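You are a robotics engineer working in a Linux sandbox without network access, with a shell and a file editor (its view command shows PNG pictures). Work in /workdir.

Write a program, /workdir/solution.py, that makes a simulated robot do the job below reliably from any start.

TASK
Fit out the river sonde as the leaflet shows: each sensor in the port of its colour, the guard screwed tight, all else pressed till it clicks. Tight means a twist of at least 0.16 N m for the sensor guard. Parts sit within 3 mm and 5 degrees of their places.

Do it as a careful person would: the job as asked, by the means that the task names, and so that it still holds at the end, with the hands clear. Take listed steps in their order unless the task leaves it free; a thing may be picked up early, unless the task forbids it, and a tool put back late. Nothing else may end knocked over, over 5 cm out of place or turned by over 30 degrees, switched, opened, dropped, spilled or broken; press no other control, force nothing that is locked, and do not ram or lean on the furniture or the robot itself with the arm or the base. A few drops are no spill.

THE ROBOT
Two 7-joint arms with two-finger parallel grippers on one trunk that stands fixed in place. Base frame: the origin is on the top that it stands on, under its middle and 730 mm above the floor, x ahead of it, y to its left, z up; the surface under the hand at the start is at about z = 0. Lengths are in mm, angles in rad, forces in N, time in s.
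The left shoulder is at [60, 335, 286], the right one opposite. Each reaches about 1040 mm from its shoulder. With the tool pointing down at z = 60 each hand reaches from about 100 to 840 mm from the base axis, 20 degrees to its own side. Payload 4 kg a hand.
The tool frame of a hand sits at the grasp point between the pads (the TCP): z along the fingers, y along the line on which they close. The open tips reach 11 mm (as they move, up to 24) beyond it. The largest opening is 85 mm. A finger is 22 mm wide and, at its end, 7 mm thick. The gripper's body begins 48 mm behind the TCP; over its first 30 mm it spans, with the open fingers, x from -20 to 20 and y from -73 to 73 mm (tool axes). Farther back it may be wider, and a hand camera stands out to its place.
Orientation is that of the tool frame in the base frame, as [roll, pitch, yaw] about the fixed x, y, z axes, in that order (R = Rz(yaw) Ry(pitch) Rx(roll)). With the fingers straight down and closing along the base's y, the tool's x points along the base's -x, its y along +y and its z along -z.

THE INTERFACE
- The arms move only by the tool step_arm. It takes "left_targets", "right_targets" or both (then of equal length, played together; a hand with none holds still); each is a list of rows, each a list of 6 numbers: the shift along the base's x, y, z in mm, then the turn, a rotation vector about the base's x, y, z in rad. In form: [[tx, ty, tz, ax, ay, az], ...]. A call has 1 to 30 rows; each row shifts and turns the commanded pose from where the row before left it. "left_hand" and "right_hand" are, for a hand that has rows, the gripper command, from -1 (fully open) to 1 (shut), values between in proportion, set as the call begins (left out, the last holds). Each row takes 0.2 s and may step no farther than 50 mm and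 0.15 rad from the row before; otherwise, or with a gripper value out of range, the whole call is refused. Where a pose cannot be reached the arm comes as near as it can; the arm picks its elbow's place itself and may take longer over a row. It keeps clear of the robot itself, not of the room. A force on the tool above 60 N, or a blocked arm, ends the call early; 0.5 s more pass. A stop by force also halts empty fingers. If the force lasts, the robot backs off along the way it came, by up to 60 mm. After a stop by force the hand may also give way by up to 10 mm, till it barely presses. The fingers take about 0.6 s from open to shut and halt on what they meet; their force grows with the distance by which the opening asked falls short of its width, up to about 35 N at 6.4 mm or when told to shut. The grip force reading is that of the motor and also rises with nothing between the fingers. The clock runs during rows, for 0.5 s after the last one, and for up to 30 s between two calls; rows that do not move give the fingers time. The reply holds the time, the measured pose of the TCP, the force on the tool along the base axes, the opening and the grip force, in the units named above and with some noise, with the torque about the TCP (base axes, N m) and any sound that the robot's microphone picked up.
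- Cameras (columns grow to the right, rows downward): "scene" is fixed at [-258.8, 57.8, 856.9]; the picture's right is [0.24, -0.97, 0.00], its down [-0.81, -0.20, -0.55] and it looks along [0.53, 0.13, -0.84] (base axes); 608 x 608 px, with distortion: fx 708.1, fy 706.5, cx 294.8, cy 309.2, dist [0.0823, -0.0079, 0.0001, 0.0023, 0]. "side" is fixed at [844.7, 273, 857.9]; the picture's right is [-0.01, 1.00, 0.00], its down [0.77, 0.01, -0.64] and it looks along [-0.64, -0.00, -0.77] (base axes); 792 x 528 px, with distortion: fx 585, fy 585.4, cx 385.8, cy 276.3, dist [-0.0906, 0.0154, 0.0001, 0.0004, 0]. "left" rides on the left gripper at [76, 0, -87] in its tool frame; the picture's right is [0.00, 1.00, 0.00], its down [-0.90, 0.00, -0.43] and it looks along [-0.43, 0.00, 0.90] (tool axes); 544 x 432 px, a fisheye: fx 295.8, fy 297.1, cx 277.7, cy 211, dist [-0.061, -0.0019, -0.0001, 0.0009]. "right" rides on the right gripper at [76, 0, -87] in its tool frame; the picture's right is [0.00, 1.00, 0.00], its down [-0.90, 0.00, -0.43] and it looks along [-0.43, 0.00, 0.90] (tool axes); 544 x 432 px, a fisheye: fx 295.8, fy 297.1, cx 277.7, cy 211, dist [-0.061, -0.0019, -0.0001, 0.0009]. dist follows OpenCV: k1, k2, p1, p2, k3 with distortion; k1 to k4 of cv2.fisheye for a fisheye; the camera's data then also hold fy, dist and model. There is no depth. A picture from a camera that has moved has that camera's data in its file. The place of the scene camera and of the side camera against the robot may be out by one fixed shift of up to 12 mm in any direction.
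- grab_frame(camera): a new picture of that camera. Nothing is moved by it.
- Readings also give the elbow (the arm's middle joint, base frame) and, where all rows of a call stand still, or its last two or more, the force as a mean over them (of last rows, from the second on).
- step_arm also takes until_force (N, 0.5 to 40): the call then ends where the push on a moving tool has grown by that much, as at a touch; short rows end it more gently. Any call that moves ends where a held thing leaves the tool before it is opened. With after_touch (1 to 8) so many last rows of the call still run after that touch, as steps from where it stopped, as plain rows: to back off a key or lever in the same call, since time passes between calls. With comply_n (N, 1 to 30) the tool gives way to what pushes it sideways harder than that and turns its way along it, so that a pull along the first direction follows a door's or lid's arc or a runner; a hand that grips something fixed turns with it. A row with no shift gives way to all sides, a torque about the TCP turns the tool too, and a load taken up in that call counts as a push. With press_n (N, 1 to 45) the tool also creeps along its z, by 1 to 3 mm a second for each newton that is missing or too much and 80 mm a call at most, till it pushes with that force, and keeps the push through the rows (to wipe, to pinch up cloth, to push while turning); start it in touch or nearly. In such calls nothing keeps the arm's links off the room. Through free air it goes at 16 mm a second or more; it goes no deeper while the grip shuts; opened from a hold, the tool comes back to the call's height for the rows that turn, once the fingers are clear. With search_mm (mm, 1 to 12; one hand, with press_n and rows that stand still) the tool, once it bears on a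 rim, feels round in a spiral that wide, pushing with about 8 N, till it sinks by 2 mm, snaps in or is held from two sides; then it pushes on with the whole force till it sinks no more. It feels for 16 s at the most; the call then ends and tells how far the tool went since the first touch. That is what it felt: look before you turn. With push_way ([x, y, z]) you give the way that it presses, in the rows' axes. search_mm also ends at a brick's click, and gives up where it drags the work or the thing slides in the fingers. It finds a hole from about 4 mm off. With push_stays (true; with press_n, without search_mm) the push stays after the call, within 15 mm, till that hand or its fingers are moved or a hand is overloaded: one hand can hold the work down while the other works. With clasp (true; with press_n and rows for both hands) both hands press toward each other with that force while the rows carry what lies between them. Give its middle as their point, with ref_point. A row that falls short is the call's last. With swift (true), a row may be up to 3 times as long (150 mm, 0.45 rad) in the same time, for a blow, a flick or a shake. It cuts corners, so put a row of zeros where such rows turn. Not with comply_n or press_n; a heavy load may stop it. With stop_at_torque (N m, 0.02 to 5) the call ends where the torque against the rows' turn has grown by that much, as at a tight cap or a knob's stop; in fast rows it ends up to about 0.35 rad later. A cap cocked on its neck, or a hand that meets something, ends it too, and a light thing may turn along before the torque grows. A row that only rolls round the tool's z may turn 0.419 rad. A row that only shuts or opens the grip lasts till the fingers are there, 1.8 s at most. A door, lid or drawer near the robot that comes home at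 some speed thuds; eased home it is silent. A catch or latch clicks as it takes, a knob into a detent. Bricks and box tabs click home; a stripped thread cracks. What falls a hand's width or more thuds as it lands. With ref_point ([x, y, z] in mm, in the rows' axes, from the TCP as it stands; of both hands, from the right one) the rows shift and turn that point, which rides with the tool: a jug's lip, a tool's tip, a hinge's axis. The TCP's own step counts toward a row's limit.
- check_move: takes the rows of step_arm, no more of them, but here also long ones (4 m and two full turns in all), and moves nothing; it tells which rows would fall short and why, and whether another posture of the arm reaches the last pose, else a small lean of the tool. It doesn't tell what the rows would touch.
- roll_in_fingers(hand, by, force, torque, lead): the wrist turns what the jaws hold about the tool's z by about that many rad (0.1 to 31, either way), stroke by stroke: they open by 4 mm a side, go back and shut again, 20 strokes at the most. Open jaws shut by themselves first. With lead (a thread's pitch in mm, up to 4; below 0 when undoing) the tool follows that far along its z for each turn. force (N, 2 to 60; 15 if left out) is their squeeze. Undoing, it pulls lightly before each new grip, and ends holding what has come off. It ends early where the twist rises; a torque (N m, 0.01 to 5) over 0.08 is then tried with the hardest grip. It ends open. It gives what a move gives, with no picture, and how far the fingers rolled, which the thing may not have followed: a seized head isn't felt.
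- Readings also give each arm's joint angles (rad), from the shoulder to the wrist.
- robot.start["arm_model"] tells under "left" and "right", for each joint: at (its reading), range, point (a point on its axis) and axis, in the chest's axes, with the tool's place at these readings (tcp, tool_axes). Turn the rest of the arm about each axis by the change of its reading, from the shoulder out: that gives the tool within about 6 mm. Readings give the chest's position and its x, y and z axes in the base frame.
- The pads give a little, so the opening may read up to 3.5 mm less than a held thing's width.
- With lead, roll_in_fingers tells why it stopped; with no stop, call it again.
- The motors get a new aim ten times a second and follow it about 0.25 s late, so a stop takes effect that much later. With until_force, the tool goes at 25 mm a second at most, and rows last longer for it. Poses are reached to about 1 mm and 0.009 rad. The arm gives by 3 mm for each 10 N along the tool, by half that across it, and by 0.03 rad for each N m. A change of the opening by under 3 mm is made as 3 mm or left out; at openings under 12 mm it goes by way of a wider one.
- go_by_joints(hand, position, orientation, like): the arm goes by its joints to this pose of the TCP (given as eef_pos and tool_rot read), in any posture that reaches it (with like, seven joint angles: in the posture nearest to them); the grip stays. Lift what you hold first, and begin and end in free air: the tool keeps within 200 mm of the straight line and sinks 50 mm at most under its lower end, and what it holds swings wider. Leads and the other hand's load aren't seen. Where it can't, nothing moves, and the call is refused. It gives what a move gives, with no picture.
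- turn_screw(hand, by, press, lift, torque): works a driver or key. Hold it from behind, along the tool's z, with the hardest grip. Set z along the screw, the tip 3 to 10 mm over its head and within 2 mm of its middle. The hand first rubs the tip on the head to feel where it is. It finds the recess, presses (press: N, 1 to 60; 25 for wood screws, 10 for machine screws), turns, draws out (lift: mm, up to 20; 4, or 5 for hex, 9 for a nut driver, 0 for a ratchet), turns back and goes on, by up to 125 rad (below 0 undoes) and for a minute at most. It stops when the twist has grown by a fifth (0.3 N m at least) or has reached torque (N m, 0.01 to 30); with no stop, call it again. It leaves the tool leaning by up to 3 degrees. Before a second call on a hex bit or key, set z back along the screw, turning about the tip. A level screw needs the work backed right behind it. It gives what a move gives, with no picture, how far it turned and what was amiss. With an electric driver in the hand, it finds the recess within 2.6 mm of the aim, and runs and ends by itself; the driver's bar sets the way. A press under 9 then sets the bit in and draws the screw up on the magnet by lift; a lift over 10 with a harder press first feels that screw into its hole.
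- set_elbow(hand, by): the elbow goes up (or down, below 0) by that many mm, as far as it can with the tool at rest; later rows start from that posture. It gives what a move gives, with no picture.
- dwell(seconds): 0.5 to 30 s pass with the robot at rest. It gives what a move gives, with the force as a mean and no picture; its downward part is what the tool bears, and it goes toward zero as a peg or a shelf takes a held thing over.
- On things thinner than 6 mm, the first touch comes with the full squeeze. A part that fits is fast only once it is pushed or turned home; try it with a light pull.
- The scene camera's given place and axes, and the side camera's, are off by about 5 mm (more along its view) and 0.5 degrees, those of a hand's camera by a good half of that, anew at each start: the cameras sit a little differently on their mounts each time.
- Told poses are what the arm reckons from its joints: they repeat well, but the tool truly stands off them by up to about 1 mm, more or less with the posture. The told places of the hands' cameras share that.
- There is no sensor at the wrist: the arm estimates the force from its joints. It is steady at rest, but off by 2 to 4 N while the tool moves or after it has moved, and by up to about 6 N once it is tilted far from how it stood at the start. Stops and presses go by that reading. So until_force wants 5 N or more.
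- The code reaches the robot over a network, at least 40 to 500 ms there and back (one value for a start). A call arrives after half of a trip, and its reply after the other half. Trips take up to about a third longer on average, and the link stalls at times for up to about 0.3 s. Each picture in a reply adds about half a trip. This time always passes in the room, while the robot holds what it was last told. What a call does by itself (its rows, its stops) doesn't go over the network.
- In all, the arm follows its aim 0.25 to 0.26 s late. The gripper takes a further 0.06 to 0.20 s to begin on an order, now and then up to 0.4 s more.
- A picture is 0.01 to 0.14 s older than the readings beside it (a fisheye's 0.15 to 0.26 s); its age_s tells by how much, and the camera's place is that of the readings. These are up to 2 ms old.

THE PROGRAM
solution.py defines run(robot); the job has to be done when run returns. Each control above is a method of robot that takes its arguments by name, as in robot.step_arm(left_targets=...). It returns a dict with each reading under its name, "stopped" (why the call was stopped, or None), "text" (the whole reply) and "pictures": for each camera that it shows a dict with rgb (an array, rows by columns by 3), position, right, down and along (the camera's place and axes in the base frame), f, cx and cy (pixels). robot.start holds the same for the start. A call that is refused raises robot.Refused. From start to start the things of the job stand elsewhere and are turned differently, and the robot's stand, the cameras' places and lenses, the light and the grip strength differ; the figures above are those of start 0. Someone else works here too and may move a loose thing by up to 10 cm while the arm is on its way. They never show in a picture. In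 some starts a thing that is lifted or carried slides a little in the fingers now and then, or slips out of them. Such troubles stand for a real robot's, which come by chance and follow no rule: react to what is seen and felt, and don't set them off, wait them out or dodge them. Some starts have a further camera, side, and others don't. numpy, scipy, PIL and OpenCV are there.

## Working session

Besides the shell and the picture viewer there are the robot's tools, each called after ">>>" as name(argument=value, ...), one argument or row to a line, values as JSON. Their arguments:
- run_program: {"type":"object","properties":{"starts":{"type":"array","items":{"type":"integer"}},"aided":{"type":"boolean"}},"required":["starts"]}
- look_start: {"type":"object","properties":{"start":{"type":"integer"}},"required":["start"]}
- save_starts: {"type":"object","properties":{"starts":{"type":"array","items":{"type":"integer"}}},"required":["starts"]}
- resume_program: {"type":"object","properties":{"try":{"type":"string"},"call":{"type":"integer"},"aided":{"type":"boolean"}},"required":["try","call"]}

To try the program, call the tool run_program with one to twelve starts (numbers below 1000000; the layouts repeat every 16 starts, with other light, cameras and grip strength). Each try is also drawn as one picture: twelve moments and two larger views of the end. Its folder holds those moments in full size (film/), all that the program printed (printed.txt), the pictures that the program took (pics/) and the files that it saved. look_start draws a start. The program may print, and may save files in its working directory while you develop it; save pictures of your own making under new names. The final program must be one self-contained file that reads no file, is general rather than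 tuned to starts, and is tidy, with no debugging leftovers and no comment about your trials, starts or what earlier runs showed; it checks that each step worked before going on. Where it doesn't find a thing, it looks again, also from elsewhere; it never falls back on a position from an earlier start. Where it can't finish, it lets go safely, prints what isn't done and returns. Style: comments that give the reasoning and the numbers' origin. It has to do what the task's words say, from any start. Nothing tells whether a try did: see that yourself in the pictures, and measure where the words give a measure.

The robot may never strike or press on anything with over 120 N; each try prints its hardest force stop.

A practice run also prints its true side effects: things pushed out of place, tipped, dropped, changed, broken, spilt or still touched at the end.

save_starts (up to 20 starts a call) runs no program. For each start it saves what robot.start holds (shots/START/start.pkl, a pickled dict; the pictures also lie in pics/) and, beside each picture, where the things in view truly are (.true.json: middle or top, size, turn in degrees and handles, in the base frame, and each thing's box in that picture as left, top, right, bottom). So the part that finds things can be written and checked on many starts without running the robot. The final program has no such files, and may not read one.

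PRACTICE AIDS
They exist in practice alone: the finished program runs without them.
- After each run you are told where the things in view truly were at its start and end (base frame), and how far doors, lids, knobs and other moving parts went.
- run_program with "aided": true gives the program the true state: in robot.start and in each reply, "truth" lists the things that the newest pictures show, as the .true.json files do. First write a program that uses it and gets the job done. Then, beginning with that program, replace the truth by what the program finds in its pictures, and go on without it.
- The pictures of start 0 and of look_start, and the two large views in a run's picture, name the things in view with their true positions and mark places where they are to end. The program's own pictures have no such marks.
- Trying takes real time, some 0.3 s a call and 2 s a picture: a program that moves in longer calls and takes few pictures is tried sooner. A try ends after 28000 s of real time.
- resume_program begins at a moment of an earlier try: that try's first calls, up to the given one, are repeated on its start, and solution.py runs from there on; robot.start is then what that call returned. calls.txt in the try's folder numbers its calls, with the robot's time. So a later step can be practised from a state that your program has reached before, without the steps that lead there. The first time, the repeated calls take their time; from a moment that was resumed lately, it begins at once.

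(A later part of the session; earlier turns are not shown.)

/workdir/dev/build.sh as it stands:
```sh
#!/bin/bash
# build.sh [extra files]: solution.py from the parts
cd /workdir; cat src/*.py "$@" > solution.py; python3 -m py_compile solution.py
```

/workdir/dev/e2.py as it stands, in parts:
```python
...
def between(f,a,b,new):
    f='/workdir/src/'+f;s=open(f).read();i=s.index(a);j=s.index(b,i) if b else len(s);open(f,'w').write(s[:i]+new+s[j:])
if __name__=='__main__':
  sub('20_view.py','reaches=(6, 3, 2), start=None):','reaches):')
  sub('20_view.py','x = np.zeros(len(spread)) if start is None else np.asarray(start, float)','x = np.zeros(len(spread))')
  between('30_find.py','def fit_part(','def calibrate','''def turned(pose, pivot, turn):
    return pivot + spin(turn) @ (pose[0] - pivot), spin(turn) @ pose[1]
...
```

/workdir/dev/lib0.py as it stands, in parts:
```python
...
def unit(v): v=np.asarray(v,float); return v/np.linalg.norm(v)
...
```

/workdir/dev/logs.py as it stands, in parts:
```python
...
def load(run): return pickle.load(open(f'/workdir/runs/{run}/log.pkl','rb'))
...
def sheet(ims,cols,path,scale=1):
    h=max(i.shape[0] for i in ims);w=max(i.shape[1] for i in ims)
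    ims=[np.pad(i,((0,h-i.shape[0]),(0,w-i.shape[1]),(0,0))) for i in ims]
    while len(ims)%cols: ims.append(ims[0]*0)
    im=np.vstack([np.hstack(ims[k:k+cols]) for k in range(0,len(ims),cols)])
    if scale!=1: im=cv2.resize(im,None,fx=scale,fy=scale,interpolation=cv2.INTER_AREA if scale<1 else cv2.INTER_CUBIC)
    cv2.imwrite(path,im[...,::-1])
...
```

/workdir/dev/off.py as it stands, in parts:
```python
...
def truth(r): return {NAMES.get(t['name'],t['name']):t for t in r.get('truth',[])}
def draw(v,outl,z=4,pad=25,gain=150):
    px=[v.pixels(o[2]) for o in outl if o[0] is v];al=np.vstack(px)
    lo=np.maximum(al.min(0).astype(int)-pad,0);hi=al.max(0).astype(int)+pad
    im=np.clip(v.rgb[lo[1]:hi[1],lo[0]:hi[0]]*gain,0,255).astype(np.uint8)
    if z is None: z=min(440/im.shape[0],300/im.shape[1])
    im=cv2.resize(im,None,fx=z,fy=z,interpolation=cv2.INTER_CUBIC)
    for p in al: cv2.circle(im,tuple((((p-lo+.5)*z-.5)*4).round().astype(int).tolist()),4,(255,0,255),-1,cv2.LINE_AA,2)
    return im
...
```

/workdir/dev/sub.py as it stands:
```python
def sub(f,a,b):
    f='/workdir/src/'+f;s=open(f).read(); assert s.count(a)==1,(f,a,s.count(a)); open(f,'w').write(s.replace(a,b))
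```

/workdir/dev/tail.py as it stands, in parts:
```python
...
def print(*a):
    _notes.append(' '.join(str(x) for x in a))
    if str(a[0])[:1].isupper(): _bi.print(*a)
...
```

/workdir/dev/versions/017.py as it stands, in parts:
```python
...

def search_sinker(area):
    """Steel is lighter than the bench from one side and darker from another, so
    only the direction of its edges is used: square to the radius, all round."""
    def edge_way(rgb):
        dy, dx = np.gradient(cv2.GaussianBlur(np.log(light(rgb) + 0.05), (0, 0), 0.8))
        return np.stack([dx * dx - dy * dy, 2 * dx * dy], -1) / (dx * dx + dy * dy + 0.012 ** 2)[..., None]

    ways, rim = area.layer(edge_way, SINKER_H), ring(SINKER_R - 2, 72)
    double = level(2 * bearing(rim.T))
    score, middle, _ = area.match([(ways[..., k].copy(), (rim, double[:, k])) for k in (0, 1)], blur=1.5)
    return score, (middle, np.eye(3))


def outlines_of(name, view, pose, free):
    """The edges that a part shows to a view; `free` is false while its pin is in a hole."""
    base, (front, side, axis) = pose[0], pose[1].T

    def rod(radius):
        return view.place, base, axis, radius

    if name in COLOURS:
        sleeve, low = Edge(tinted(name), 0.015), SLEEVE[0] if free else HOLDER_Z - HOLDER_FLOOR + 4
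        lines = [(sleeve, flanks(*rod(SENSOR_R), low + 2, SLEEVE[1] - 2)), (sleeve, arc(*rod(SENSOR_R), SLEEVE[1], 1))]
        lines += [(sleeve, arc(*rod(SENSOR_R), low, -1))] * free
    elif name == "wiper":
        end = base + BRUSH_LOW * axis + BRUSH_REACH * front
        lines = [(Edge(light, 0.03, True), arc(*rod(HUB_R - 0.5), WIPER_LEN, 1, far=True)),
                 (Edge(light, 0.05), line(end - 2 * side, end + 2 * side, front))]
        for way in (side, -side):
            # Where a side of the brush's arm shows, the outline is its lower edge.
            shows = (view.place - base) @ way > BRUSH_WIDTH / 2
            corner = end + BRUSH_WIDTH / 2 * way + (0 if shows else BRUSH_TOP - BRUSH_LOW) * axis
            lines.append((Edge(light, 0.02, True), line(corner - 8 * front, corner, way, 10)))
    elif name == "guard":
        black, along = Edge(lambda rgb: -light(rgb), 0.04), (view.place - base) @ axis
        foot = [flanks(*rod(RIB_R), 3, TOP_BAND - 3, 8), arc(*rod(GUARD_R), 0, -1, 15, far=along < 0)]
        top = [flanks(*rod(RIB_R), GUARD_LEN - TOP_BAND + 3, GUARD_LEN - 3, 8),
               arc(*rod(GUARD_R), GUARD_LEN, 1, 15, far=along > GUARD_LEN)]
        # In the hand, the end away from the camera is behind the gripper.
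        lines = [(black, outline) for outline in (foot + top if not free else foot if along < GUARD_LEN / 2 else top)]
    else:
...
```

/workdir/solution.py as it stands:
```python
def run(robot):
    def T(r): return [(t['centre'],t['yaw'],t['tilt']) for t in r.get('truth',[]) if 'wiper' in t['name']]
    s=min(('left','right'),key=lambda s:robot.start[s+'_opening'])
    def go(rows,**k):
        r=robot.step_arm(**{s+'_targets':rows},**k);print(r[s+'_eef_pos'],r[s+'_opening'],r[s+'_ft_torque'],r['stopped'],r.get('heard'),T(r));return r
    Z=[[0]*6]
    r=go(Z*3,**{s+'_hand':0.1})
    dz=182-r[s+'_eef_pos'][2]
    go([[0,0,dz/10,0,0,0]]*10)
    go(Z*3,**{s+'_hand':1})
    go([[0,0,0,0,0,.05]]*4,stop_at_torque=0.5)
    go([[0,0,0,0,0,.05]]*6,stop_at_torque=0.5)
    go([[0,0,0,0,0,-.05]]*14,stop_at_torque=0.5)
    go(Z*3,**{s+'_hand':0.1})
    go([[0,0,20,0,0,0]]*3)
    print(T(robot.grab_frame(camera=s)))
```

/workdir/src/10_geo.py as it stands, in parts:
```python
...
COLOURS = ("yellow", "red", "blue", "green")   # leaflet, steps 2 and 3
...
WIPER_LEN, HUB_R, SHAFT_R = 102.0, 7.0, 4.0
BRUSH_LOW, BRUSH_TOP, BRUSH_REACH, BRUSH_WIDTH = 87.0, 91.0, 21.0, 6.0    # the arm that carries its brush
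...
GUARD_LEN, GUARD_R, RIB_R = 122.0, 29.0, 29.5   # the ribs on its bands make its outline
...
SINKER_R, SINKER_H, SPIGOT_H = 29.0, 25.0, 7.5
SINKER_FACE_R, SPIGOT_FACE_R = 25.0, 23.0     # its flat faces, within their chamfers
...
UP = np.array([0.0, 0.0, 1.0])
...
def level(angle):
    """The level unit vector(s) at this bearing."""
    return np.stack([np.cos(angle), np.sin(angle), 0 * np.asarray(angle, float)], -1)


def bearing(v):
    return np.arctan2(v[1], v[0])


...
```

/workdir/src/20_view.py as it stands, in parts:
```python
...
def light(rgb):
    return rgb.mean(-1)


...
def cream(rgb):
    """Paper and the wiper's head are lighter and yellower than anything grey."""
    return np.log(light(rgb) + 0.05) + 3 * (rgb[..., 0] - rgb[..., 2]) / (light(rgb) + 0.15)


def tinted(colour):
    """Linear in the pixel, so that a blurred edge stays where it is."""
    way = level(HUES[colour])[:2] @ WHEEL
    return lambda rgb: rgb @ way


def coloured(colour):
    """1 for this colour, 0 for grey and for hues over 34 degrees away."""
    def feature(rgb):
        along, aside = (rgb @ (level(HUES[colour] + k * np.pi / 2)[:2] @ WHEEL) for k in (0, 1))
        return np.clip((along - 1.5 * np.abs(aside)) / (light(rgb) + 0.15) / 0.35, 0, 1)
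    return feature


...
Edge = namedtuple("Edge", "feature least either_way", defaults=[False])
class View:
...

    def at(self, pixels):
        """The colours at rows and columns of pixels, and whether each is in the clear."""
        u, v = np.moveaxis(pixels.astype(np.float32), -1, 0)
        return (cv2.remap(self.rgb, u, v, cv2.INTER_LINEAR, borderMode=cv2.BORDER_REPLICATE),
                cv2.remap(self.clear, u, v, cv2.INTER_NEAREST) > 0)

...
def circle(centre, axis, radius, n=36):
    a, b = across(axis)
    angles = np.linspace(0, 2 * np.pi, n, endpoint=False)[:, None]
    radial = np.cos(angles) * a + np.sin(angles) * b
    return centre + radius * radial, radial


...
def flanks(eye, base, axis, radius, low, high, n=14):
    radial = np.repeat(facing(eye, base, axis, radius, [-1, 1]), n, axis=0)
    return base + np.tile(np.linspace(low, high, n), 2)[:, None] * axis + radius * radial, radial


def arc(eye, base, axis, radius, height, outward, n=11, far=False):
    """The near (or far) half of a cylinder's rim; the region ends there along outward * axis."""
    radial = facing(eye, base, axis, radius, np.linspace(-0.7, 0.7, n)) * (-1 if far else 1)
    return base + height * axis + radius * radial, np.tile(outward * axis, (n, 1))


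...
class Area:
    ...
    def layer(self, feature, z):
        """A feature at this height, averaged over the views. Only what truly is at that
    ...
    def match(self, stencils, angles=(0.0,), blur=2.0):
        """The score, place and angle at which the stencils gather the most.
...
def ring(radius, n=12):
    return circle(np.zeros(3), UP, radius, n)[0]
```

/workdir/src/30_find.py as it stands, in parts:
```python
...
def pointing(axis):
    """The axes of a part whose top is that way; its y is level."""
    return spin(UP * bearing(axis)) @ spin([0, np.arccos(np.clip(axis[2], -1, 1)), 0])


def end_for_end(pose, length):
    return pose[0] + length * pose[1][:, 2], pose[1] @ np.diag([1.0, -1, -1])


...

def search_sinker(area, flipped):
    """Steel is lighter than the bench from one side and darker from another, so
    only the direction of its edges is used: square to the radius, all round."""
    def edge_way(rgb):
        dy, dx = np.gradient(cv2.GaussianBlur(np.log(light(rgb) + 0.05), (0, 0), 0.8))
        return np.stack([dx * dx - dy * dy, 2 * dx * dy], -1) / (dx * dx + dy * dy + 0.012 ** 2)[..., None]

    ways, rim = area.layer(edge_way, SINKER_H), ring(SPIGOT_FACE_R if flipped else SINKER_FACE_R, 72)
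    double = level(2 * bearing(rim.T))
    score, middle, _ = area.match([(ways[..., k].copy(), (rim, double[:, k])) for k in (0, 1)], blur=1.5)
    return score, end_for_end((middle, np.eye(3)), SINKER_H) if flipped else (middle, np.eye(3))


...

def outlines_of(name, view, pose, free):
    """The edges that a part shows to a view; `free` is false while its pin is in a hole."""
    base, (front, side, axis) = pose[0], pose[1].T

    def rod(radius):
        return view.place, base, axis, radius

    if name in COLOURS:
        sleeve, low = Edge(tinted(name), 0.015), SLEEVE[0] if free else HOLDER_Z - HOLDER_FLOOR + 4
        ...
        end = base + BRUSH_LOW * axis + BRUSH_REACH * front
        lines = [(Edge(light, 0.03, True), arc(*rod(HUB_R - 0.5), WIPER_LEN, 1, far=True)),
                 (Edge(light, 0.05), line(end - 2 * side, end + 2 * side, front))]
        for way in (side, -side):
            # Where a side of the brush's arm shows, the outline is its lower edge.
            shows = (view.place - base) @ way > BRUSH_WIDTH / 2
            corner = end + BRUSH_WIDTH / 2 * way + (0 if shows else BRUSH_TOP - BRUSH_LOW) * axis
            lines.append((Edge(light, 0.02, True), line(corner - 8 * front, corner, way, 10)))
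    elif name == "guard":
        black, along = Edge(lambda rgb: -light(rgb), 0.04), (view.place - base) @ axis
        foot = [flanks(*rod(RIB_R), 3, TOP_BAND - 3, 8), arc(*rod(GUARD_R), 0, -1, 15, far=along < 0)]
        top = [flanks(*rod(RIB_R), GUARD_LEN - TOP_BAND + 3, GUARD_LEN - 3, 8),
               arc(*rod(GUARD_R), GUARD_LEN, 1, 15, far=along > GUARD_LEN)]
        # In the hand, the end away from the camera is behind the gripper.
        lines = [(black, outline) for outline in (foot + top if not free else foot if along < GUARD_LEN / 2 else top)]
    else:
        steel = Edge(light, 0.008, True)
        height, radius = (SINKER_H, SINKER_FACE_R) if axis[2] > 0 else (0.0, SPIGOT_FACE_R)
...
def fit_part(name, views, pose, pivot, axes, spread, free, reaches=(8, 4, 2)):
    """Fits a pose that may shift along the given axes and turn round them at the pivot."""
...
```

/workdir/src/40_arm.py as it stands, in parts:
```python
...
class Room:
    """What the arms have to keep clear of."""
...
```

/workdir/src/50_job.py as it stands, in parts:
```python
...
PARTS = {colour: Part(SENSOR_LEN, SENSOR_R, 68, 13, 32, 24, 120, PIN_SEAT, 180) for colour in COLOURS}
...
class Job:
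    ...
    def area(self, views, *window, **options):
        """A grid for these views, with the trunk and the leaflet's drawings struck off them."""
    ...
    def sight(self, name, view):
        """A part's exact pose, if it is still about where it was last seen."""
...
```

```bash
cd /workdir/dev && grep -hE "touch .* True" ../runs/01[57]_*/notes.txt | awk '{print $3}' | sort | uniq -c; python3 - <<'E'
from e2 import between
from sub import sub
between('30_find.py','def search_sinker(','def outlines_of(','''def search_sinker(area):
    ways, rim = area.layer(grain, SINKER_H), ring(SINKER_FACE_R, 72)
    double = level(2 * bearing(rim.T))
    score, middle, _ = area.match([(ways[..., k].copy(), (rim, double[:, k])) for k in (0, 1)], blur=1.5)
    return score, (middle, np.eye(3))


def marks_of(name):
    """What a part shows however it lies: (feature, weight, points, their ways along an edge).
    Its z runs along it, its x square to that and to the line of sight."""
    def strip(xs, low, high):
        return np.array([(x, 0.0, z) for x in xs for z in np.linspace(low, high, 2 + (high - low) // 14)])

    if name in COLOURS:
        tint = coloured(name)
        return [(tint, 0.7, strip([-2.5, 2.5], 32, 72), None), (tint, -0.3, strip([0], 18, 25), None),
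                (tint, -0.3, strip([0], 79, 86), None), (dark, 0.3, strip([0], 77, 79), None),
                (dark, -0.2, strip([0], 16, 25), None)]
    if name == "wiper":
        return [(ivory, 0.6, strip([-3.5, 3.5], 91, 99), None), (ivory, -0.3, strip([-11, 11], 97, 102), None),
                (ivory, -0.3, strip([0], 108, 114), None), (grain, 0.5, strip([-SHAFT_R, SHAFT_R], 12, 80), UP)]
    if name == "guard":
        return [(dark, 1.0, strip([-22, 0, 22], 6, 116), None), (dark, -0.8, strip([-37, 37], 6, 116), None),
                (dark, -0.2, strip([0], -24, -16), None), (dark, -0.2, strip([0], 138, 146), None)]
    # Whichever face of the sinker is up.
    rim, radial = circle(SINKER_H * UP, UP, (SINKER_FACE_R + SPIGOT_FACE_R) / 2, 20)
    return [(grain, 1.0, rim, np.cross(UP, radial))]


def search_fallen(views, name, length, place, reach, likely=()):
    """A part in any attitude near a place: random poses, and the likely ones,
    are bred toward its marks. They are handled as rows of middle and axis."""
    marks, random, n = marks_of(name), np.random.default_rng(0), 40000 if reach < 50 else 150000
    pictures = [{feature: feature(view.rgb).astype(np.float32) for feature in {mark[0] for mark in marks}} for view in views]

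    def scores(poses, blur):
        total, axis = 0, unit(poses[:, 3:])
        for view, picture in zip(views, pictures):
            aside = unit(np.cross(axis, poses[:, :3] - view.place))
            axes = np.stack([aside, np.cross(axis, aside), axis], 1)
            sigma = blur * view.f[0] / np.linalg.norm(view.place - place)
            for feature, weight, points, ways in marks:
                points = poses[:, None, :3] + (points - length / 2 * UP) @ axes
                pixels = view.pixels(points)
                values, clear = view.at(pixels, cv2.GaussianBlur(picture[feature], (0, 0), sigma))
                if ways is not None:
                    du, dv = np.moveaxis(unit(view.pixels(points + np.atleast_2d(ways) @ axes) - pixels), -1, 0)
                    values = values[..., 0] * (dv * dv - du * du) - values[..., 1] * 2 * du * dv
                total = total + weight * (values * clear).mean(1) / len(views)
        return total + np.minimum(poses[:, 2] - length / 2 * np.abs(axis[:, 2]), 0) / 20    # nothing is under the bench

    # Most things come to rest flat and low, but some lean or land on others.
    flat = np.array([0.15, 0.15, 0]) if name == "sinker" else np.array([1, 1, 0.2])
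    axis = unit(random.normal(size=(n, 3)) * np.where(random.random((n, 1)) < 0.8, flat, 1) + UP * (name == "sinker"))
    low = length / 2 * np.abs(axis[:, 2]) + (GUARD_R if name == "guard" else 0)
    rise = random.exponential(np.where(random.random(n) < 0.8, 10, 60))
    middle = place + random.uniform(-reach, reach, (n, 3))
    poses = np.c_[middle[:, :2], middle[:, 2] if reach < 50 else low + rise, axis]
    poses = np.vstack([poses] + [np.r_[base + length / 2 * axes[:, 2], axes[:, 2]] for base, axes in likely])
    for scatter, keep in ((6, 1000), (4, 500), (3, 300), (2, 200), (1.4, 200), (1, 100), (0.6, 100)):
        score = np.concatenate([scores(some, scatter / 2) for some in np.array_split(poses, len(poses) // 20000 + 1)])
        best = poses[np.argsort(-score)[:keep]]
        poses = np.vstack([best] + [best + random.normal(0, scatter, best.shape) / [1, 1, 1, 40, 40, 40] for _ in range(15)])
    axis = unit(best[0, 3:])
    return score.max(), (best[0, :3] - length / 2 * axis, pointing(axis))


''')
sub('20_view.py','''def tinted(colour):''','''def ivory(rgb):
    """1 for the wiper's head, by its yellow tint alone, which holds in shadow; 0 for grey and for true yellow."""
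    tint = (light(rgb) - rgb[..., 2]) / (light(rgb) + 0.1)
    return np.clip(np.minimum(tint / 0.05, (0.3 - tint) / 0.1), 0, 1)


def grain(rgb):
    """Steel is lighter than the bench from one side and darker from another, so only the
    direction of its edges is used: the cosine and sine of twice the angle across them."""
    dy, dx = np.gradient(cv2.GaussianBlur(np.log(light(rgb) + 0.05), (0, 0), 0.8))
    return np.stack([dx * dx - dy * dy, 2 * dx * dy], -1) / (dx * dx + dy * dy + 0.012 ** 2)[..., None]


def tinted(colour):''')
sub('20_view.py','''    def at(self, pixels):
        """The colours at rows and columns of pixels, and whether each is in the clear."""
        u, v = np.moveaxis(pixels.astype(np.float32), -1, 0)
        return (cv2.remap(self.rgb, u, v, cv2.INTER_LINEAR, borderMode=cv2.BORDER_REPLICATE),''','''    def at(self, pixels, picture=None):
        """The colours, or a feature's values, at rows and columns of pixels, and whether each is in the clear."""
        u, v = np.moveaxis(pixels.astype(np.float32), -1, 0)
        return (cv2.remap(self.rgb if picture is None else picture, u, v, cv2.INTER_LINEAR, borderMode=cv2.BORDER_REPLICATE),''')
sub('30_find.py','''    elif name == "guard":
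        black,''','''    elif name == "fallen wiper":
        steel, hub = Edge(light, 0.015, True), Edge(cream, 0.04)
        lines = [(steel, flanks(*rod(SHAFT_R), 14, 78, 12)), (hub, flanks(*rod(HUB_R), BRUSH_TOP + 2, WIPER_LEN - 2, 6)),
                 (hub, arc(*rod(HUB_R), WIPER_LEN, 1, far=(view.place - base) @ axis > WIPER_LEN))]
    elif name == "guard":
        black,''')
E
./build.sh; cat > t26.py <<'E'
from off import *
import pickle,sys
E=1e-3;I=np.eye(3);D=S.DEG;ims=[]
for g in pickle.load(open(sys.argv[2] if len(sys.argv)>2 else 'fdata.pkl','rb')):
    n=g['name'];V=g['V']
    if (n in S.COLOURS and 's' or {'wiper':'w','guard':'g','sinker':'k'}[n]) not in sys.argv[1]: continue
    t=V[-1].truth.get(n) or V[0].truth[n];c=np.array(t['centre']);t0=V[0].truth.get(n,t)
    J=S.Job.__new__(S.Job);J.room=S.Room();J.room.leaflet=g['leaf'];J.sonde=None;L=S.PARTS[n].length
    J.area(V,c[:2],10)
    T=time.time();s0,(b,R)=S.search_fallen(V[:2],n,L,c+[60,-50,0],220);T1=time.time()
    m=b+L/2*R[:,2];e0=np.linalg.norm(m-c)
    sc,pose=S.search_fallen(V,n,L,m,30,[(b,R)]);T2=time.time()
    fits=[S.fit_part('fallen wiper' if n=='wiper' else n,V,p,m,p[1],[3,3,3,5*D,5*D,E],n!='guard',(8,4,2) if n=='guard' else (3,2)) for p in [pose]+[S.end_for_end(pose,L)]*(n=='sinker')]
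    sh,(b,R),x=max(fits,key=lambda f:f[0]);ax=R[:,2]
    print(g['run'][4:],n,'far %.2f %.0f near %.2f'%(s0,e0,sc),np.round([f[0] for f in fits],2),'err',b+L/2*ax-c,'yaw %.0f tilt %.1f'%(S.bearing(ax)/D,np.arccos(ax[2])/D),'true',t['yaw'],t['tilt'],c[2],'mv',np.linalg.norm(np.array(t0['centre'])-c).round(),'%.0f %.0fs'%(T1-T,T2-T1))
    ims+=[draw(V[0],S.outlines_of('fallen wiper' if n=='wiper' else n,V[0],(b,R),n!='guard'),None)]
sheet(ims,4,'o.png')
E
export OMP_NUM_THREADS=1; python3 t26.py s > s.txt & python3 t26.py wgk; wait; cat s.txt
```

```text
start0 wiper far 1.02 134 near 1.01 [0.31] err [ 26.12 129.32  -6.53] yaw 30 tilt 93.2 true 98.0 100 14.0 mv 0.0 3 2s
start0 guard far 0.75 18 near 0.74 [0.44] err [ 1.25  0.09 12.91] yaw 73 tilt 72.9 true -15.0 90 29.0 mv 0.0 3 1s
start0 sinker far 0.96 1 near 0.97 [0.93 0.37] err [-0.61 -0.05 -0.55] yaw 154 tilt 3.2 true -14.0 0 13.0 mv 0.0 2 1s
start1 wiper far 0.93 167 near 0.91 [0.35] err [-163.75   47.01   -9.49] yaw 161 tilt 91.1 true -17.0 121 29.0 mv 0.0 2 1s
start1 guard far 0.88 21 near 0.82 [0.26] err [26.21  6.61 -0.89] yaw 16 tilt 91.5 true -71.0 90 29.0 mv 0.0 2 1s
start1 sinker far 0.90 7 near 0.89 [0.51 0.69] err [-1.65  0.87  3.93] yaw 126 tilt 170.9 true 40.0 180 13.0 mv 0.0 2 1s
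start2 wiper far 0.98 177 near 0.97 [0.3] err [-151.88  -90.82   12.92] yaw -170 tilt 104.3 true -21.0 88 13.0 mv 0.0 2 1s
start2 guard far 0.83 31 near 0.77 [0.82] err [ 0.29 -0.57  1.03] yaw -134 tilt 90.1 true -43.0 90 29.0 mv 0.0 2 1s
start2 sinker far 0.98 2 near 0.98 [0.79 0.44] err [0.51 0.07 0.63] yaw 17 tilt 0.6 true -174.0 0 13.0 mv 0.0 2 1s
start3 wiper far 0.92 10 near 0.86 [0.7] err [-3.99 -4.64  1.61] yaw -40 tilt 86.7 true -118.0 88 4.0 mv 0.0 2 1s
start3 guard far 0.84 14 near 0.86 [0.78] err [-0.56  0.14  1.64] yaw -107 tilt 91.6 true -17.0 90 29.0 mv 0.0 2 1s
start3 sinker far 0.99 124 near 0.86 [0.35 0.34] err [  63.93 -110.      4.78] yaw -38 tilt 71.1 true -39.0 180 13.0 mv 0.0 3 2s
start4 wiper far 0.96 140 near 0.90 [0.32] err [-40.16  97.19  24.79] yaw 161 tilt 61.6 true -149.0 88 4.0 mv 0.0 2 1s
start4 guard far 0.87 8 near 0.87 [0.87] err [0.33 0.66 0.09] yaw 145 tilt 89.9 true 55.0 90 28.0 mv 0.0 3 2s
start4 sinker far 0.81 161 near 0.73 [0.37 0.38] err [-122.98   91.79  -10.88] yaw -116 tilt 98.5 true 111.0 180 13.0 mv 0.0 3 1s
start5 wiper far 1.01 172 near 0.91 [0.37] err [ 44.67 171.83  19.39] yaw 15 tilt 126.3 true -71.0 96 10.0 mv 0.0 2 1s
start5 guard far 0.98 15 near 0.95 [0.82] err [0.91 0.62 0.35] yaw 148 tilt 90.0 true -121.0 90 29.0 mv 0.0 2 1s
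start5 sinker far 0.98 2 near 0.97 [0.93 0.37] err [-0.54  0.47  0.41] yaw -144 tilt 1.3 true -155.0 0 13.0 mv 0.0 2 2s
start0 yellow far 1.00 4 near 0.98 [1.] err [0.2  1.01 0.72] yaw -144 tilt 91.1 true -54.0 90 6.0 mv 0.0 2 1s
start0 red far 0.99 5 near 0.99 [0.99] err [-0.6  -0.49  1.01] yaw 108 tilt 90.7 true -161.0 90 6.0 mv 0.0 1 1s
start0 blue far 0.97 7 near 0.97 [1.] err [-1.13  1.08  0.87] yaw -53 tilt 101.3 true -145.0 100 13.0 mv 0.0 1 1s
start0 green far 1.00 3 near 0.99 [1.] err [-1.02 -1.12  0.5 ] yaw 44 tilt 89.4 true 135.0 90 6.0 mv 0.0 1 1s
start1 yellow far 1.00 6 near 1.00 [0.81] err [-0.19 -0.95  2.7 ] yaw 57 tilt 88.5 true -33.0 90 6.0 mv 0.0 1 1s
start1 red far 0.98 8 near 0.97 [0.96] err [ 0.72 -0.03  4.06] yaw -134 tilt 92.2 true 136.0 90 6.0 mv 0.0 1 1s
start1 blue far 0.99 5 near 0.99 [0.83] err [ 0.55 -1.92  2.3 ] yaw 120 tilt 101.0 true 6.0 100 13.0 mv 0.0 1 1s
start1 green far 1.00 4 near 0.96 [0.75] err [ 0.29 -0.98  2.32] yaw 161 tilt 90.1 true -108.0 90 18.0 mv 0.0 1 1s
start2 yellow far 0.71 46 near 0.75 [0.19] err [  0.22 -21.81 -32.52] yaw 44 tilt 134.1 true -100.0 0 113.0 mv 0.0 1 1s
start2 red far 1.00 3 near 1.00 [1.] err [-0.49  0.28  0.28] yaw -105 tilt 89.9 true -15.0 90 6.0 mv 0.0 1 1s
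start2 blue far 1.00 2 near 0.99 [1.] err [0.01 1.05 0.47] yaw -99 tilt 83.3 true -10.0 83 9.0 mv 0.0 1 1s
start2 green far 0.98 4 near 0.97 [0.86] err [ 0.8  -0.06  0.51] yaw -172 tilt 89.2 true -82.0 90 14.0 mv 0.0 1 1s
start3 yellow far 1.00 8 near 1.00 [1.] err [-0.83 -0.73  0.84] yaw 45 tilt 89.4 true 135.0 90 6.0 mv 0.0 1 1s
start3 red far 1.00 5 near 0.99 [1.] err [-1.28  1.05  1.7 ] yaw -51 tilt 91.0 true -141.0 90 6.0 mv 0.0 1 1s
start3 blue far 1.00 5 near 0.98 [0.98] err [0.05 0.23 0.38] yaw -145 tilt 89.9 true -56.0 90 6.0 mv 0.0 1 1s
start3 green far 0.99 5 near 0.99 [0.99] err [-0.16 -1.31  1.01] yaw 123 tilt 90.8 true -146.0 90 18.0 mv 0.0 1 1s
start4 yellow far 1.00 3 near 1.00 [0.95] err [ 0.56 -0.04  2.2 ] yaw 69 tilt 90.2 true -21.0 90 6.0 mv 0.0 1 1s
start4 red far 1.00 4 near 1.00 [0.98] err [-0.35 -0.64  1.42] yaw 73 tilt 89.5 true 163.0 90 6.0 mv 0.0 1 1s
start4 blue far 0.90 7 near 0.93 [0.77] err [ 0.21 -0.46  0.95] yaw 63 tilt 91.0 true 153.0 90 6.0 mv 0.0 2 1s
start4 green far 1.00 3 near 1.00 [0.98] err [1.54 0.14 1.46] yaw 152 tilt 90.3 true -119.0 90 43.0 mv 0.0 1 1s
start5 yellow far 1.00 1 near 1.00 [1.] err [ 0.49 -0.94 -0.02] yaw 53 tilt 96.4 true 145.0 97 11.0 mv 0.0 1 1s
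start5 red far 1.00 8 near 1.00 [0.99] err [ 0.47 -0.87  2.34] yaw 63 tilt 92.4 true -26.0 90 6.0 mv 0.0 1 1s
start5 blue far 0.99 6 near 0.93 [0.89] err [0.04 0.35 1.89] yaw -63 tilt 92.0 true -152.0 90 6.0 mv 0.0 1 1s
start5 green far 1.00 4 near 1.00 [1.] err [-0.23 -0.04  2.02] yaw -19 tilt 90.9 true 71.0 90 6.0 mv 0.0 1 1s
```

```bash
cd /workdir/dev && export OMP_NUM_THREADS=1; python3 - <<'E'
from off import *
import pickle
ims=[]
for g in pickle.load(open('fdata.pkl','rb')):
    if g['name']!='wiper': continue
    V=g['V'];J=S.Job.__new__(S.Job);J.room=S.Room();J.room.leaflet=g['leaf'];J.sonde=None;J.area(V,[0,0],10)
    v=V[0];t=(S.light(v.rgb)-v.rgb[...,2])/(S.light(v.rgb)+.1)
    ims+=[v.raw,np.dstack([np.clip(t*1500,0,255),np.clip(t*1500,0,255),v.clear*100]).astype(np.uint8)]
sheet(ims,4,'o.png',.8)
E
```

```text
(no output)
```

View /workdir/dev/o.png

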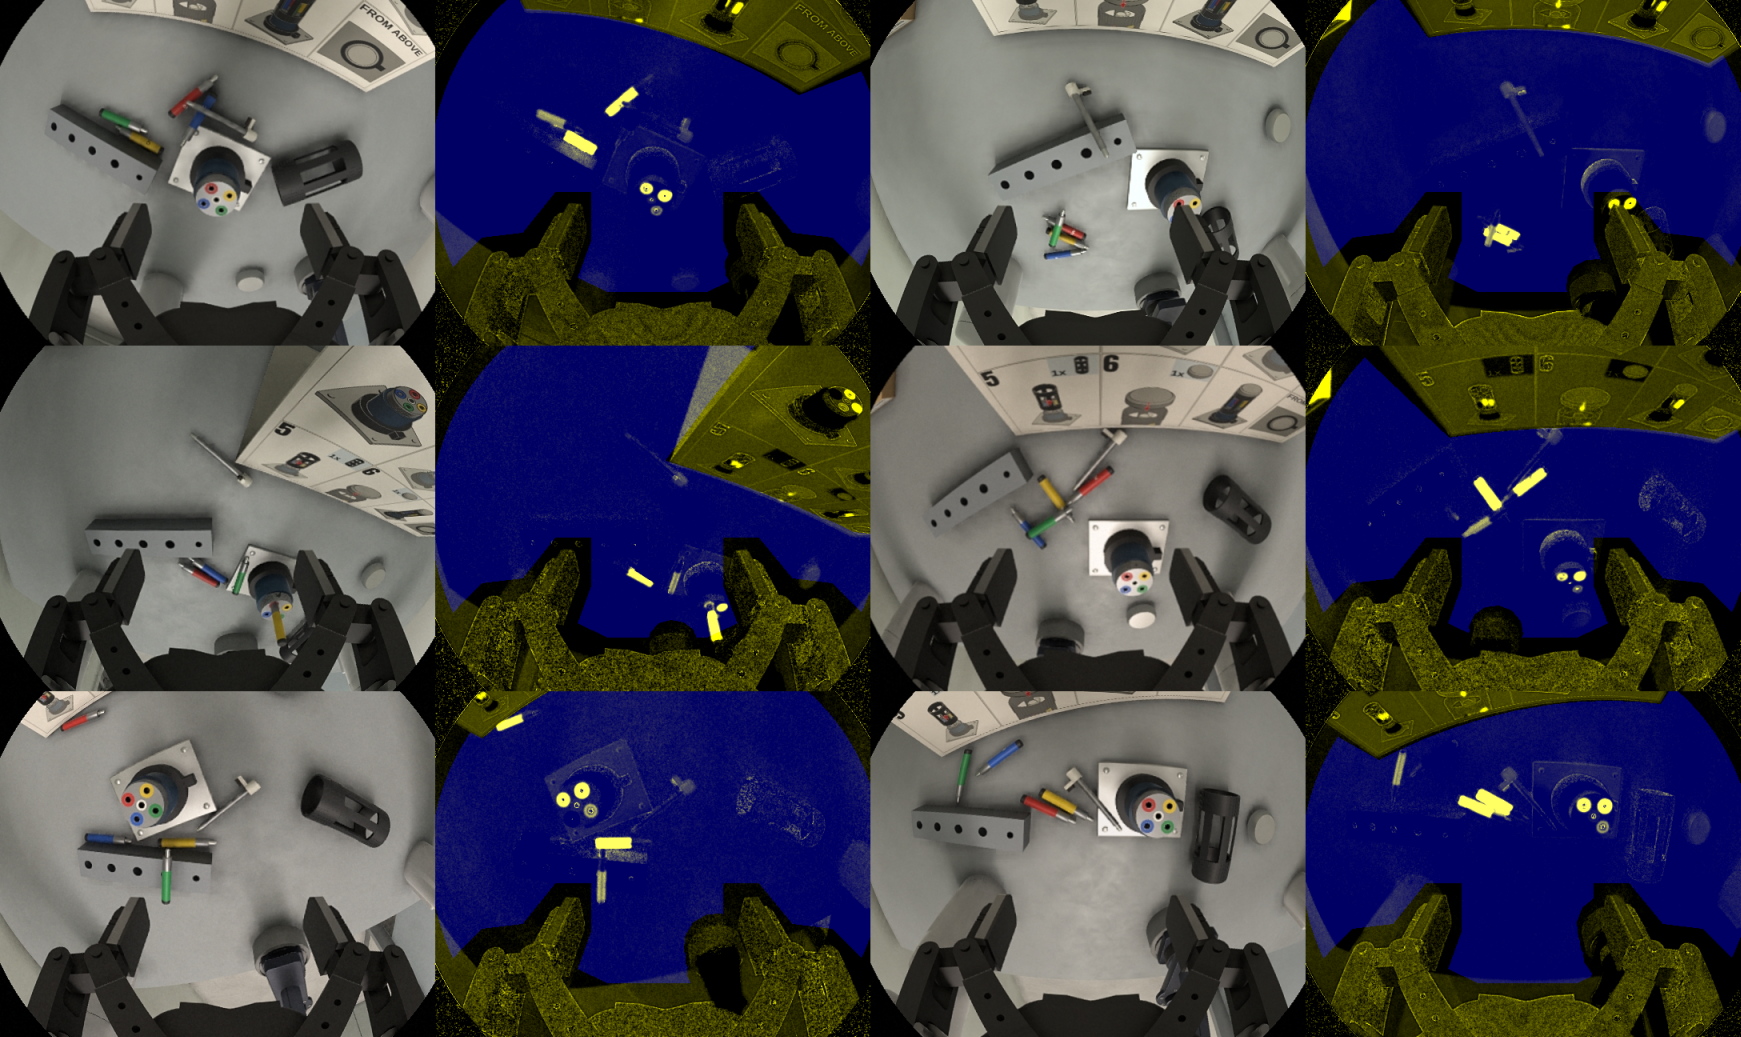

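```bash
cd /workdir/dev && python3 - <<'E'
from e2 import between
from sub import sub
between('20_view.py','def ivory(','def grain(','')
between('30_find.py','def marks_of(','def outlines_of(','''def marks_of(name):
    """What a part shows however it lies, as pairs of points: (weight, feature, within, without),
    the feature being higher within by 1. Its z runs along it, its x square to the line of sight."""
    def sides(within, without, low, high):
        zs = np.linspace(low, high, 2 + (high - low) // 16)
        return [np.array([(side * x, 0.0, z) for side in (1, -1) for z in zs]) for x in (within, without)]

    def ends(*pairs):
        return np.array(pairs, float).T[..., None] * UP

    def hub(rgb):
        return cream(rgb) / 0.3

    def steel(rgb):
        return -np.log(light(rgb) + 0.05) / 0.12      # round steel has dark flanks under any light

    if name in COLOURS:
        tint = coloured(name)
        return [(0.55, tint, *sides(2, 11, 33, 71)), (0.25, tint, *ends((33, 23), (71, 81))), (0.2, dark, *ends((78, 21)))]
    if name == "wiper":
        return [(0.25, hub, *sides(3, 12, 96, 98)), (0.25, hub, *ends((97, 108), (92, 78))),
                (0.4, steel, *sides(2.8, 7.5, 14, 72)), (0.1, steel, *ends((14, -8)))]
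    if name == "guard":
        return [(0.7, dark, *sides(24, 36, 6, 116)), (0.3, dark, *ends((10, -20), (112, 142)))]
    # The rim of whichever face is up; here the pairs lie along the edge.
    rim, radial = circle(SINKER_H * UP, UP, (SINKER_FACE_R + SPIGOT_FACE_R) / 2, 20)
    return [(1.0, grain, rim, rim + np.cross(UP, radial))]


def search_fallen(views, name, length, place, reach, likely=()):
    """A part in any attitude near a place: random poses, and the likely ones,
    are bred toward its marks. They are handled as rows of middle and axis."""
    marks, random, n = marks_of(name), np.random.default_rng(0), 40000 if reach < 50 else 200000
    pictures = [{feature: feature(view.rgb) for feature in {mark[1] for mark in marks}} for view in views]

    def scores(poses, blur):
        total, axis = 0, unit(poses[:, 3:])
        for view, picture in zip(views, pictures):
            aside = unit(np.cross(axis, poses[:, :3] - view.place))
            axes = np.stack([aside, np.cross(axis, aside), axis], 1)
            for weight, feature, *pair in marks:
                blurred = cv2.GaussianBlur(picture[feature], (0, 0), blur * view.f[0] / np.linalg.norm(view.place - place))
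                pixels = [view.pixels(poses[:, None, :3] + (points - length / 2 * UP) @ axes) for points in pair]
                (within, clear), (without, _) = (view.at(p, blurred) for p in pixels)
                if feature is grain:
                    du, dv = np.moveaxis(unit(pixels[1] - pixels[0]), -1, 0)
                    within, without = within[..., 0] * (dv * dv - du * du), within[..., 1] * 2 * du * dv
                total = total + weight * (np.clip(within - without, -1, 1) * clear).mean(1) / len(views)
        # Nothing is under the bench, and seen edge-on any straight edge would pass for the sinker.
        total += np.minimum(poses[:, 2] - length / 2 * np.abs(axis[:, 2]), 0) / 20
        return total - (name == "sinker") * (axis[:, 2] < 0.8)

    # Most things come to rest flat and low, but some lean or land on others.
    flat = np.array([0.15, 0.15, 0]) if name == "sinker" else np.array([1, 1, 0.2])
    axis = unit(random.normal(size=(n, 3)) * np.where(random.random((n, 1)) < 0.8, flat, 1) + UP * (name == "sinker"))
    low = length / 2 * np.abs(axis[:, 2]) + (GUARD_R if name == "guard" else 0)
    rise = random.exponential(np.where(random.random(n) < 0.8, 10, 60))
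    middle = place + random.uniform(-reach, reach, (n, 3))
    poses = np.c_[middle[:, :2], middle[:, 2] if reach < 50 else low + rise, axis]
    poses = np.vstack([poses] + [np.r_[base + length / 2 * axes[:, 2], axes[:, 2]] for base, axes in likely])
    for scatter, keep in ((5, 2000), (4, 1000), (3, 500), (2, 300), (1.4, 200), (1, 100), (0.6, 100)):
        score = np.concatenate([scores(some, scatter / 2.5) for some in np.array_split(poses, len(poses) // 20000 + 1)])
        best = poses[np.argsort(-score)[:keep]]
        poses = np.vstack([best] + [best + random.normal(0, scatter, best.shape) / [1, 1, 1, 40, 40, 40] for _ in range(15)])
    axis = unit(best[0, 3:])
    return score.max(), (best[0, :3] - length / 2 * axis, pointing(axis))


''')
E
./build.sh; export OMP_NUM_THREADS=1; python3 t26.py s > s.txt & python3 t26.py wgk; wait; cut -c1-90 s.txt
```

```text
start0 wiper far 0.99 12 near 0.98 [0.39] err [-1.77 -3.15 -2.11] yaw 36 tilt 92.2 true 98.0 100 14.0 mv 0.0 3 2s
start0 guard far 0.74 4 near 0.74 [0.88] err [-0.31  0.33 -0.08] yaw -105 tilt 90.6 true -15.0 90 29.0 mv 0.0 2 2s
start0 sinker far 0.97 1 near 0.97 [0.97 0.36] err [-1.28  0.2  -0.69] yaw -12 tilt 1.8 true -14.0 0 13.0 mv 0.0 4 2s
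start1 wiper far 0.89 169 near 0.82 [0.31] err [-173.25   40.75  -21.35] yaw -172 tilt 96.6 true -17.0 121 29.0 mv 0.0 3 1s
start1 guard far 0.75 5 near 0.71 [0.65] err [0.29 0.77 0.33] yaw -162 tilt 90.5 true -71.0 90 29.0 mv 0.0 2 2s
start1 sinker far 0.89 7 near 0.89 [0.48 0.75] err [-1.24 -1.34  3.35] yaw -138 tilt 175.2 true 40.0 180 13.0 mv 0.0 3 2s
start2 wiper far 0.94 188 near 0.93 [0.4] err [-179.61  -76.73    1.86] yaw -113 tilt 95.4 true -21.0 88 13.0 mv 0.0 3 2s
start2 guard far 0.71 20 near 0.67 [0.82] err [ 0.32 -0.58  0.81] yaw -134 tilt 89.9 true -43.0 90 29.0 mv 0.0 2 1s
start2 sinker far 0.98 1 near 0.98 [0.79 0.46] err [0.5  0.06 0.63] yaw 21 tilt 0.7 true -174.0 0 13.0 mv 0.0 3 2s
start3 wiper far 1.00 86 near 0.97 [0.38] err [-67.93  48.86   8.44] yaw -58 tilt 98.1 true -118.0 88 4.0 mv 0.0 2 1s
start3 guard far 0.85 8 near 0.86 [0.78] err [-0.54 -0.    0.55] yaw 73 tilt 89.5 true -17.0 90 29.0 mv 0.0 2 1s
start3 sinker far 0.91 112 near 0.83 [0.43 0.6 ] err [80.52 50.71 58.66] yaw 121 tilt 175.9 true -39.0 180 13.0 mv 0.0 3 2s
start4 wiper far 0.98 2 near 0.95 [0.55] err [-17.99  13.05   5.24] yaw 110 tilt 87.9 true -149.0 88 4.0 mv 0.0 3 1s
start4 guard far 0.87 9 near 0.86 [0.87] err [0.31 0.64 0.02] yaw -35 tilt 90.1 true 55.0 90 28.0 mv 0.0 3 2s
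start4 sinker far 0.58 4 near 0.57 [0.49 0.43] err [-1.62 -0.06  2.22] yaw -157 tilt 27.4 true 111.0 180 13.0 mv 0.0 4 2s
start5 wiper far 0.98 26 near 0.96 [0.34] err [ 0.35 25.63 -1.62] yaw -126 tilt 84.0 true -71.0 96 10.0 mv 0.0 2 2s
start5 guard far 0.97 17 near 0.93 [0.81] err [0.92 0.62 0.25] yaw 148 tilt 90.0 true -121.0 90 29.0 mv 0.0 2 1s
start5 sinker far 0.98 4 near 0.97 [0.94 0.4 ] err [-0.76  0.6   0.36] yaw -69 tilt 1.8 true -155.0 0 13.0 mv 0.0 4 2s
start0 yellow far 0.99 3 near 0.99 [1.] err [0.16 0.98 0.34] yaw -144 tilt 90.0 true -54.0
start0 red far 1.00 6 near 1.00 [0.99] err [-0.57 -0.54  1.32] yaw 109 tilt 91.8 true -161
start0 blue far 0.98 4 near 0.99 [1.] err [-1.14  1.07  0.69] yaw -53 tilt 100.8 true -145
start0 green far 0.97 6 near 0.97 [1.] err [-1.14 -1.36  2.27] yaw 44 tilt 93.8 true 135.0
start1 yellow far 1.00 3 near 1.00 [0.81] err [-0.26 -1.01  3.03] yaw 57 tilt 89.9 true -3
start1 red far 0.99 7 near 0.99 [0.96] err [ 0.71 -0.04  3.96] yaw -134 tilt 91.9 true 136
start1 blue far 1.00 2 near 0.99 [0.83] err [ 0.55 -1.91  2.25] yaw 120 tilt 101.0 true 6.
start1 green far 1.00 4 near 1.00 [0.75] err [ 0.24 -0.97  2.08] yaw 161 tilt 89.9 true -1
start2 yellow far 0.76 40 near 0.81 [0.59] err [ -0.85  -0.35 -21.89] yaw -14 tilt 1.4 tru
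start2 red far 1.00 9 near 1.00 [1.] err [-0.5   0.29  0.26] yaw -105 tilt 90.2 true -15.0
start2 blue far 1.00 1 near 1.00 [1.] err [-0.01  0.99  0.09] yaw -99 tilt 82.6 true -10.0
start2 green far 0.98 1 near 0.98 [0.89] err [ 0.66 -0.08 -0.23] yaw -172 tilt 87.7 true -
start3 yellow far 1.00 10 near 1.00 [1.] err [-0.9  -0.81  1.29] yaw 45 tilt 91.1 true 135
start3 red far 1.00 2 near 1.00 [1.] err [-1.28  1.06  1.65] yaw -51 tilt 91.1 true -141.0
start3 blue far 1.00 1 near 0.99 [0.98] err [-0.01  0.18 -0.07] yaw -145 tilt 88.7 true -5
start3 green far 1.00 8 near 1.00 [0.99] err [-0.17 -1.3   0.83] yaw 123 tilt 90.6 true -1
start4 yellow far 0.99 6 near 0.99 [0.95] err [ 0.55 -0.06  2.1 ] yaw 69 tilt 90.7 true -2
start4 red far 0.99 13 near 0.99 [0.98] err [-0.35 -0.67  1.43] yaw 73 tilt 90.1 true 163.
start4 blue far 0.96 7 near 0.96 [0.77] err [ 0.23 -0.41  0.64] yaw 63 tilt 91.3 true 153.
start4 green far 1.00 3 near 1.00 [0.98] err [1.52 0.14 1.38] yaw 152 tilt 90.2 true -119.
start5 yellow far 1.00 4 near 1.00 [1.] err [ 0.51 -0.92 -0.38] yaw 53 tilt 95.9 true 145.
start5 red far 1.00 5 near 1.00 [0.99] err [ 0.5  -0.84  1.84] yaw 63 tilt 90.7 true -26.0
start5 blue far 0.99 13 near 0.98 [0.88] err [0.02 0.34 2.01] yaw -63 tilt 92.4 true -152.
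start5 green far 1.00 9 near 1.00 [1.] err [-0.24 -0.04  2.27] yaw -19 tilt 91.1 true 71.0
```

```bash
cd /workdir/dev && export OMP_NUM_THREADS=1; python3 t26.py wk >/dev/null
```

```text
(no output)
```

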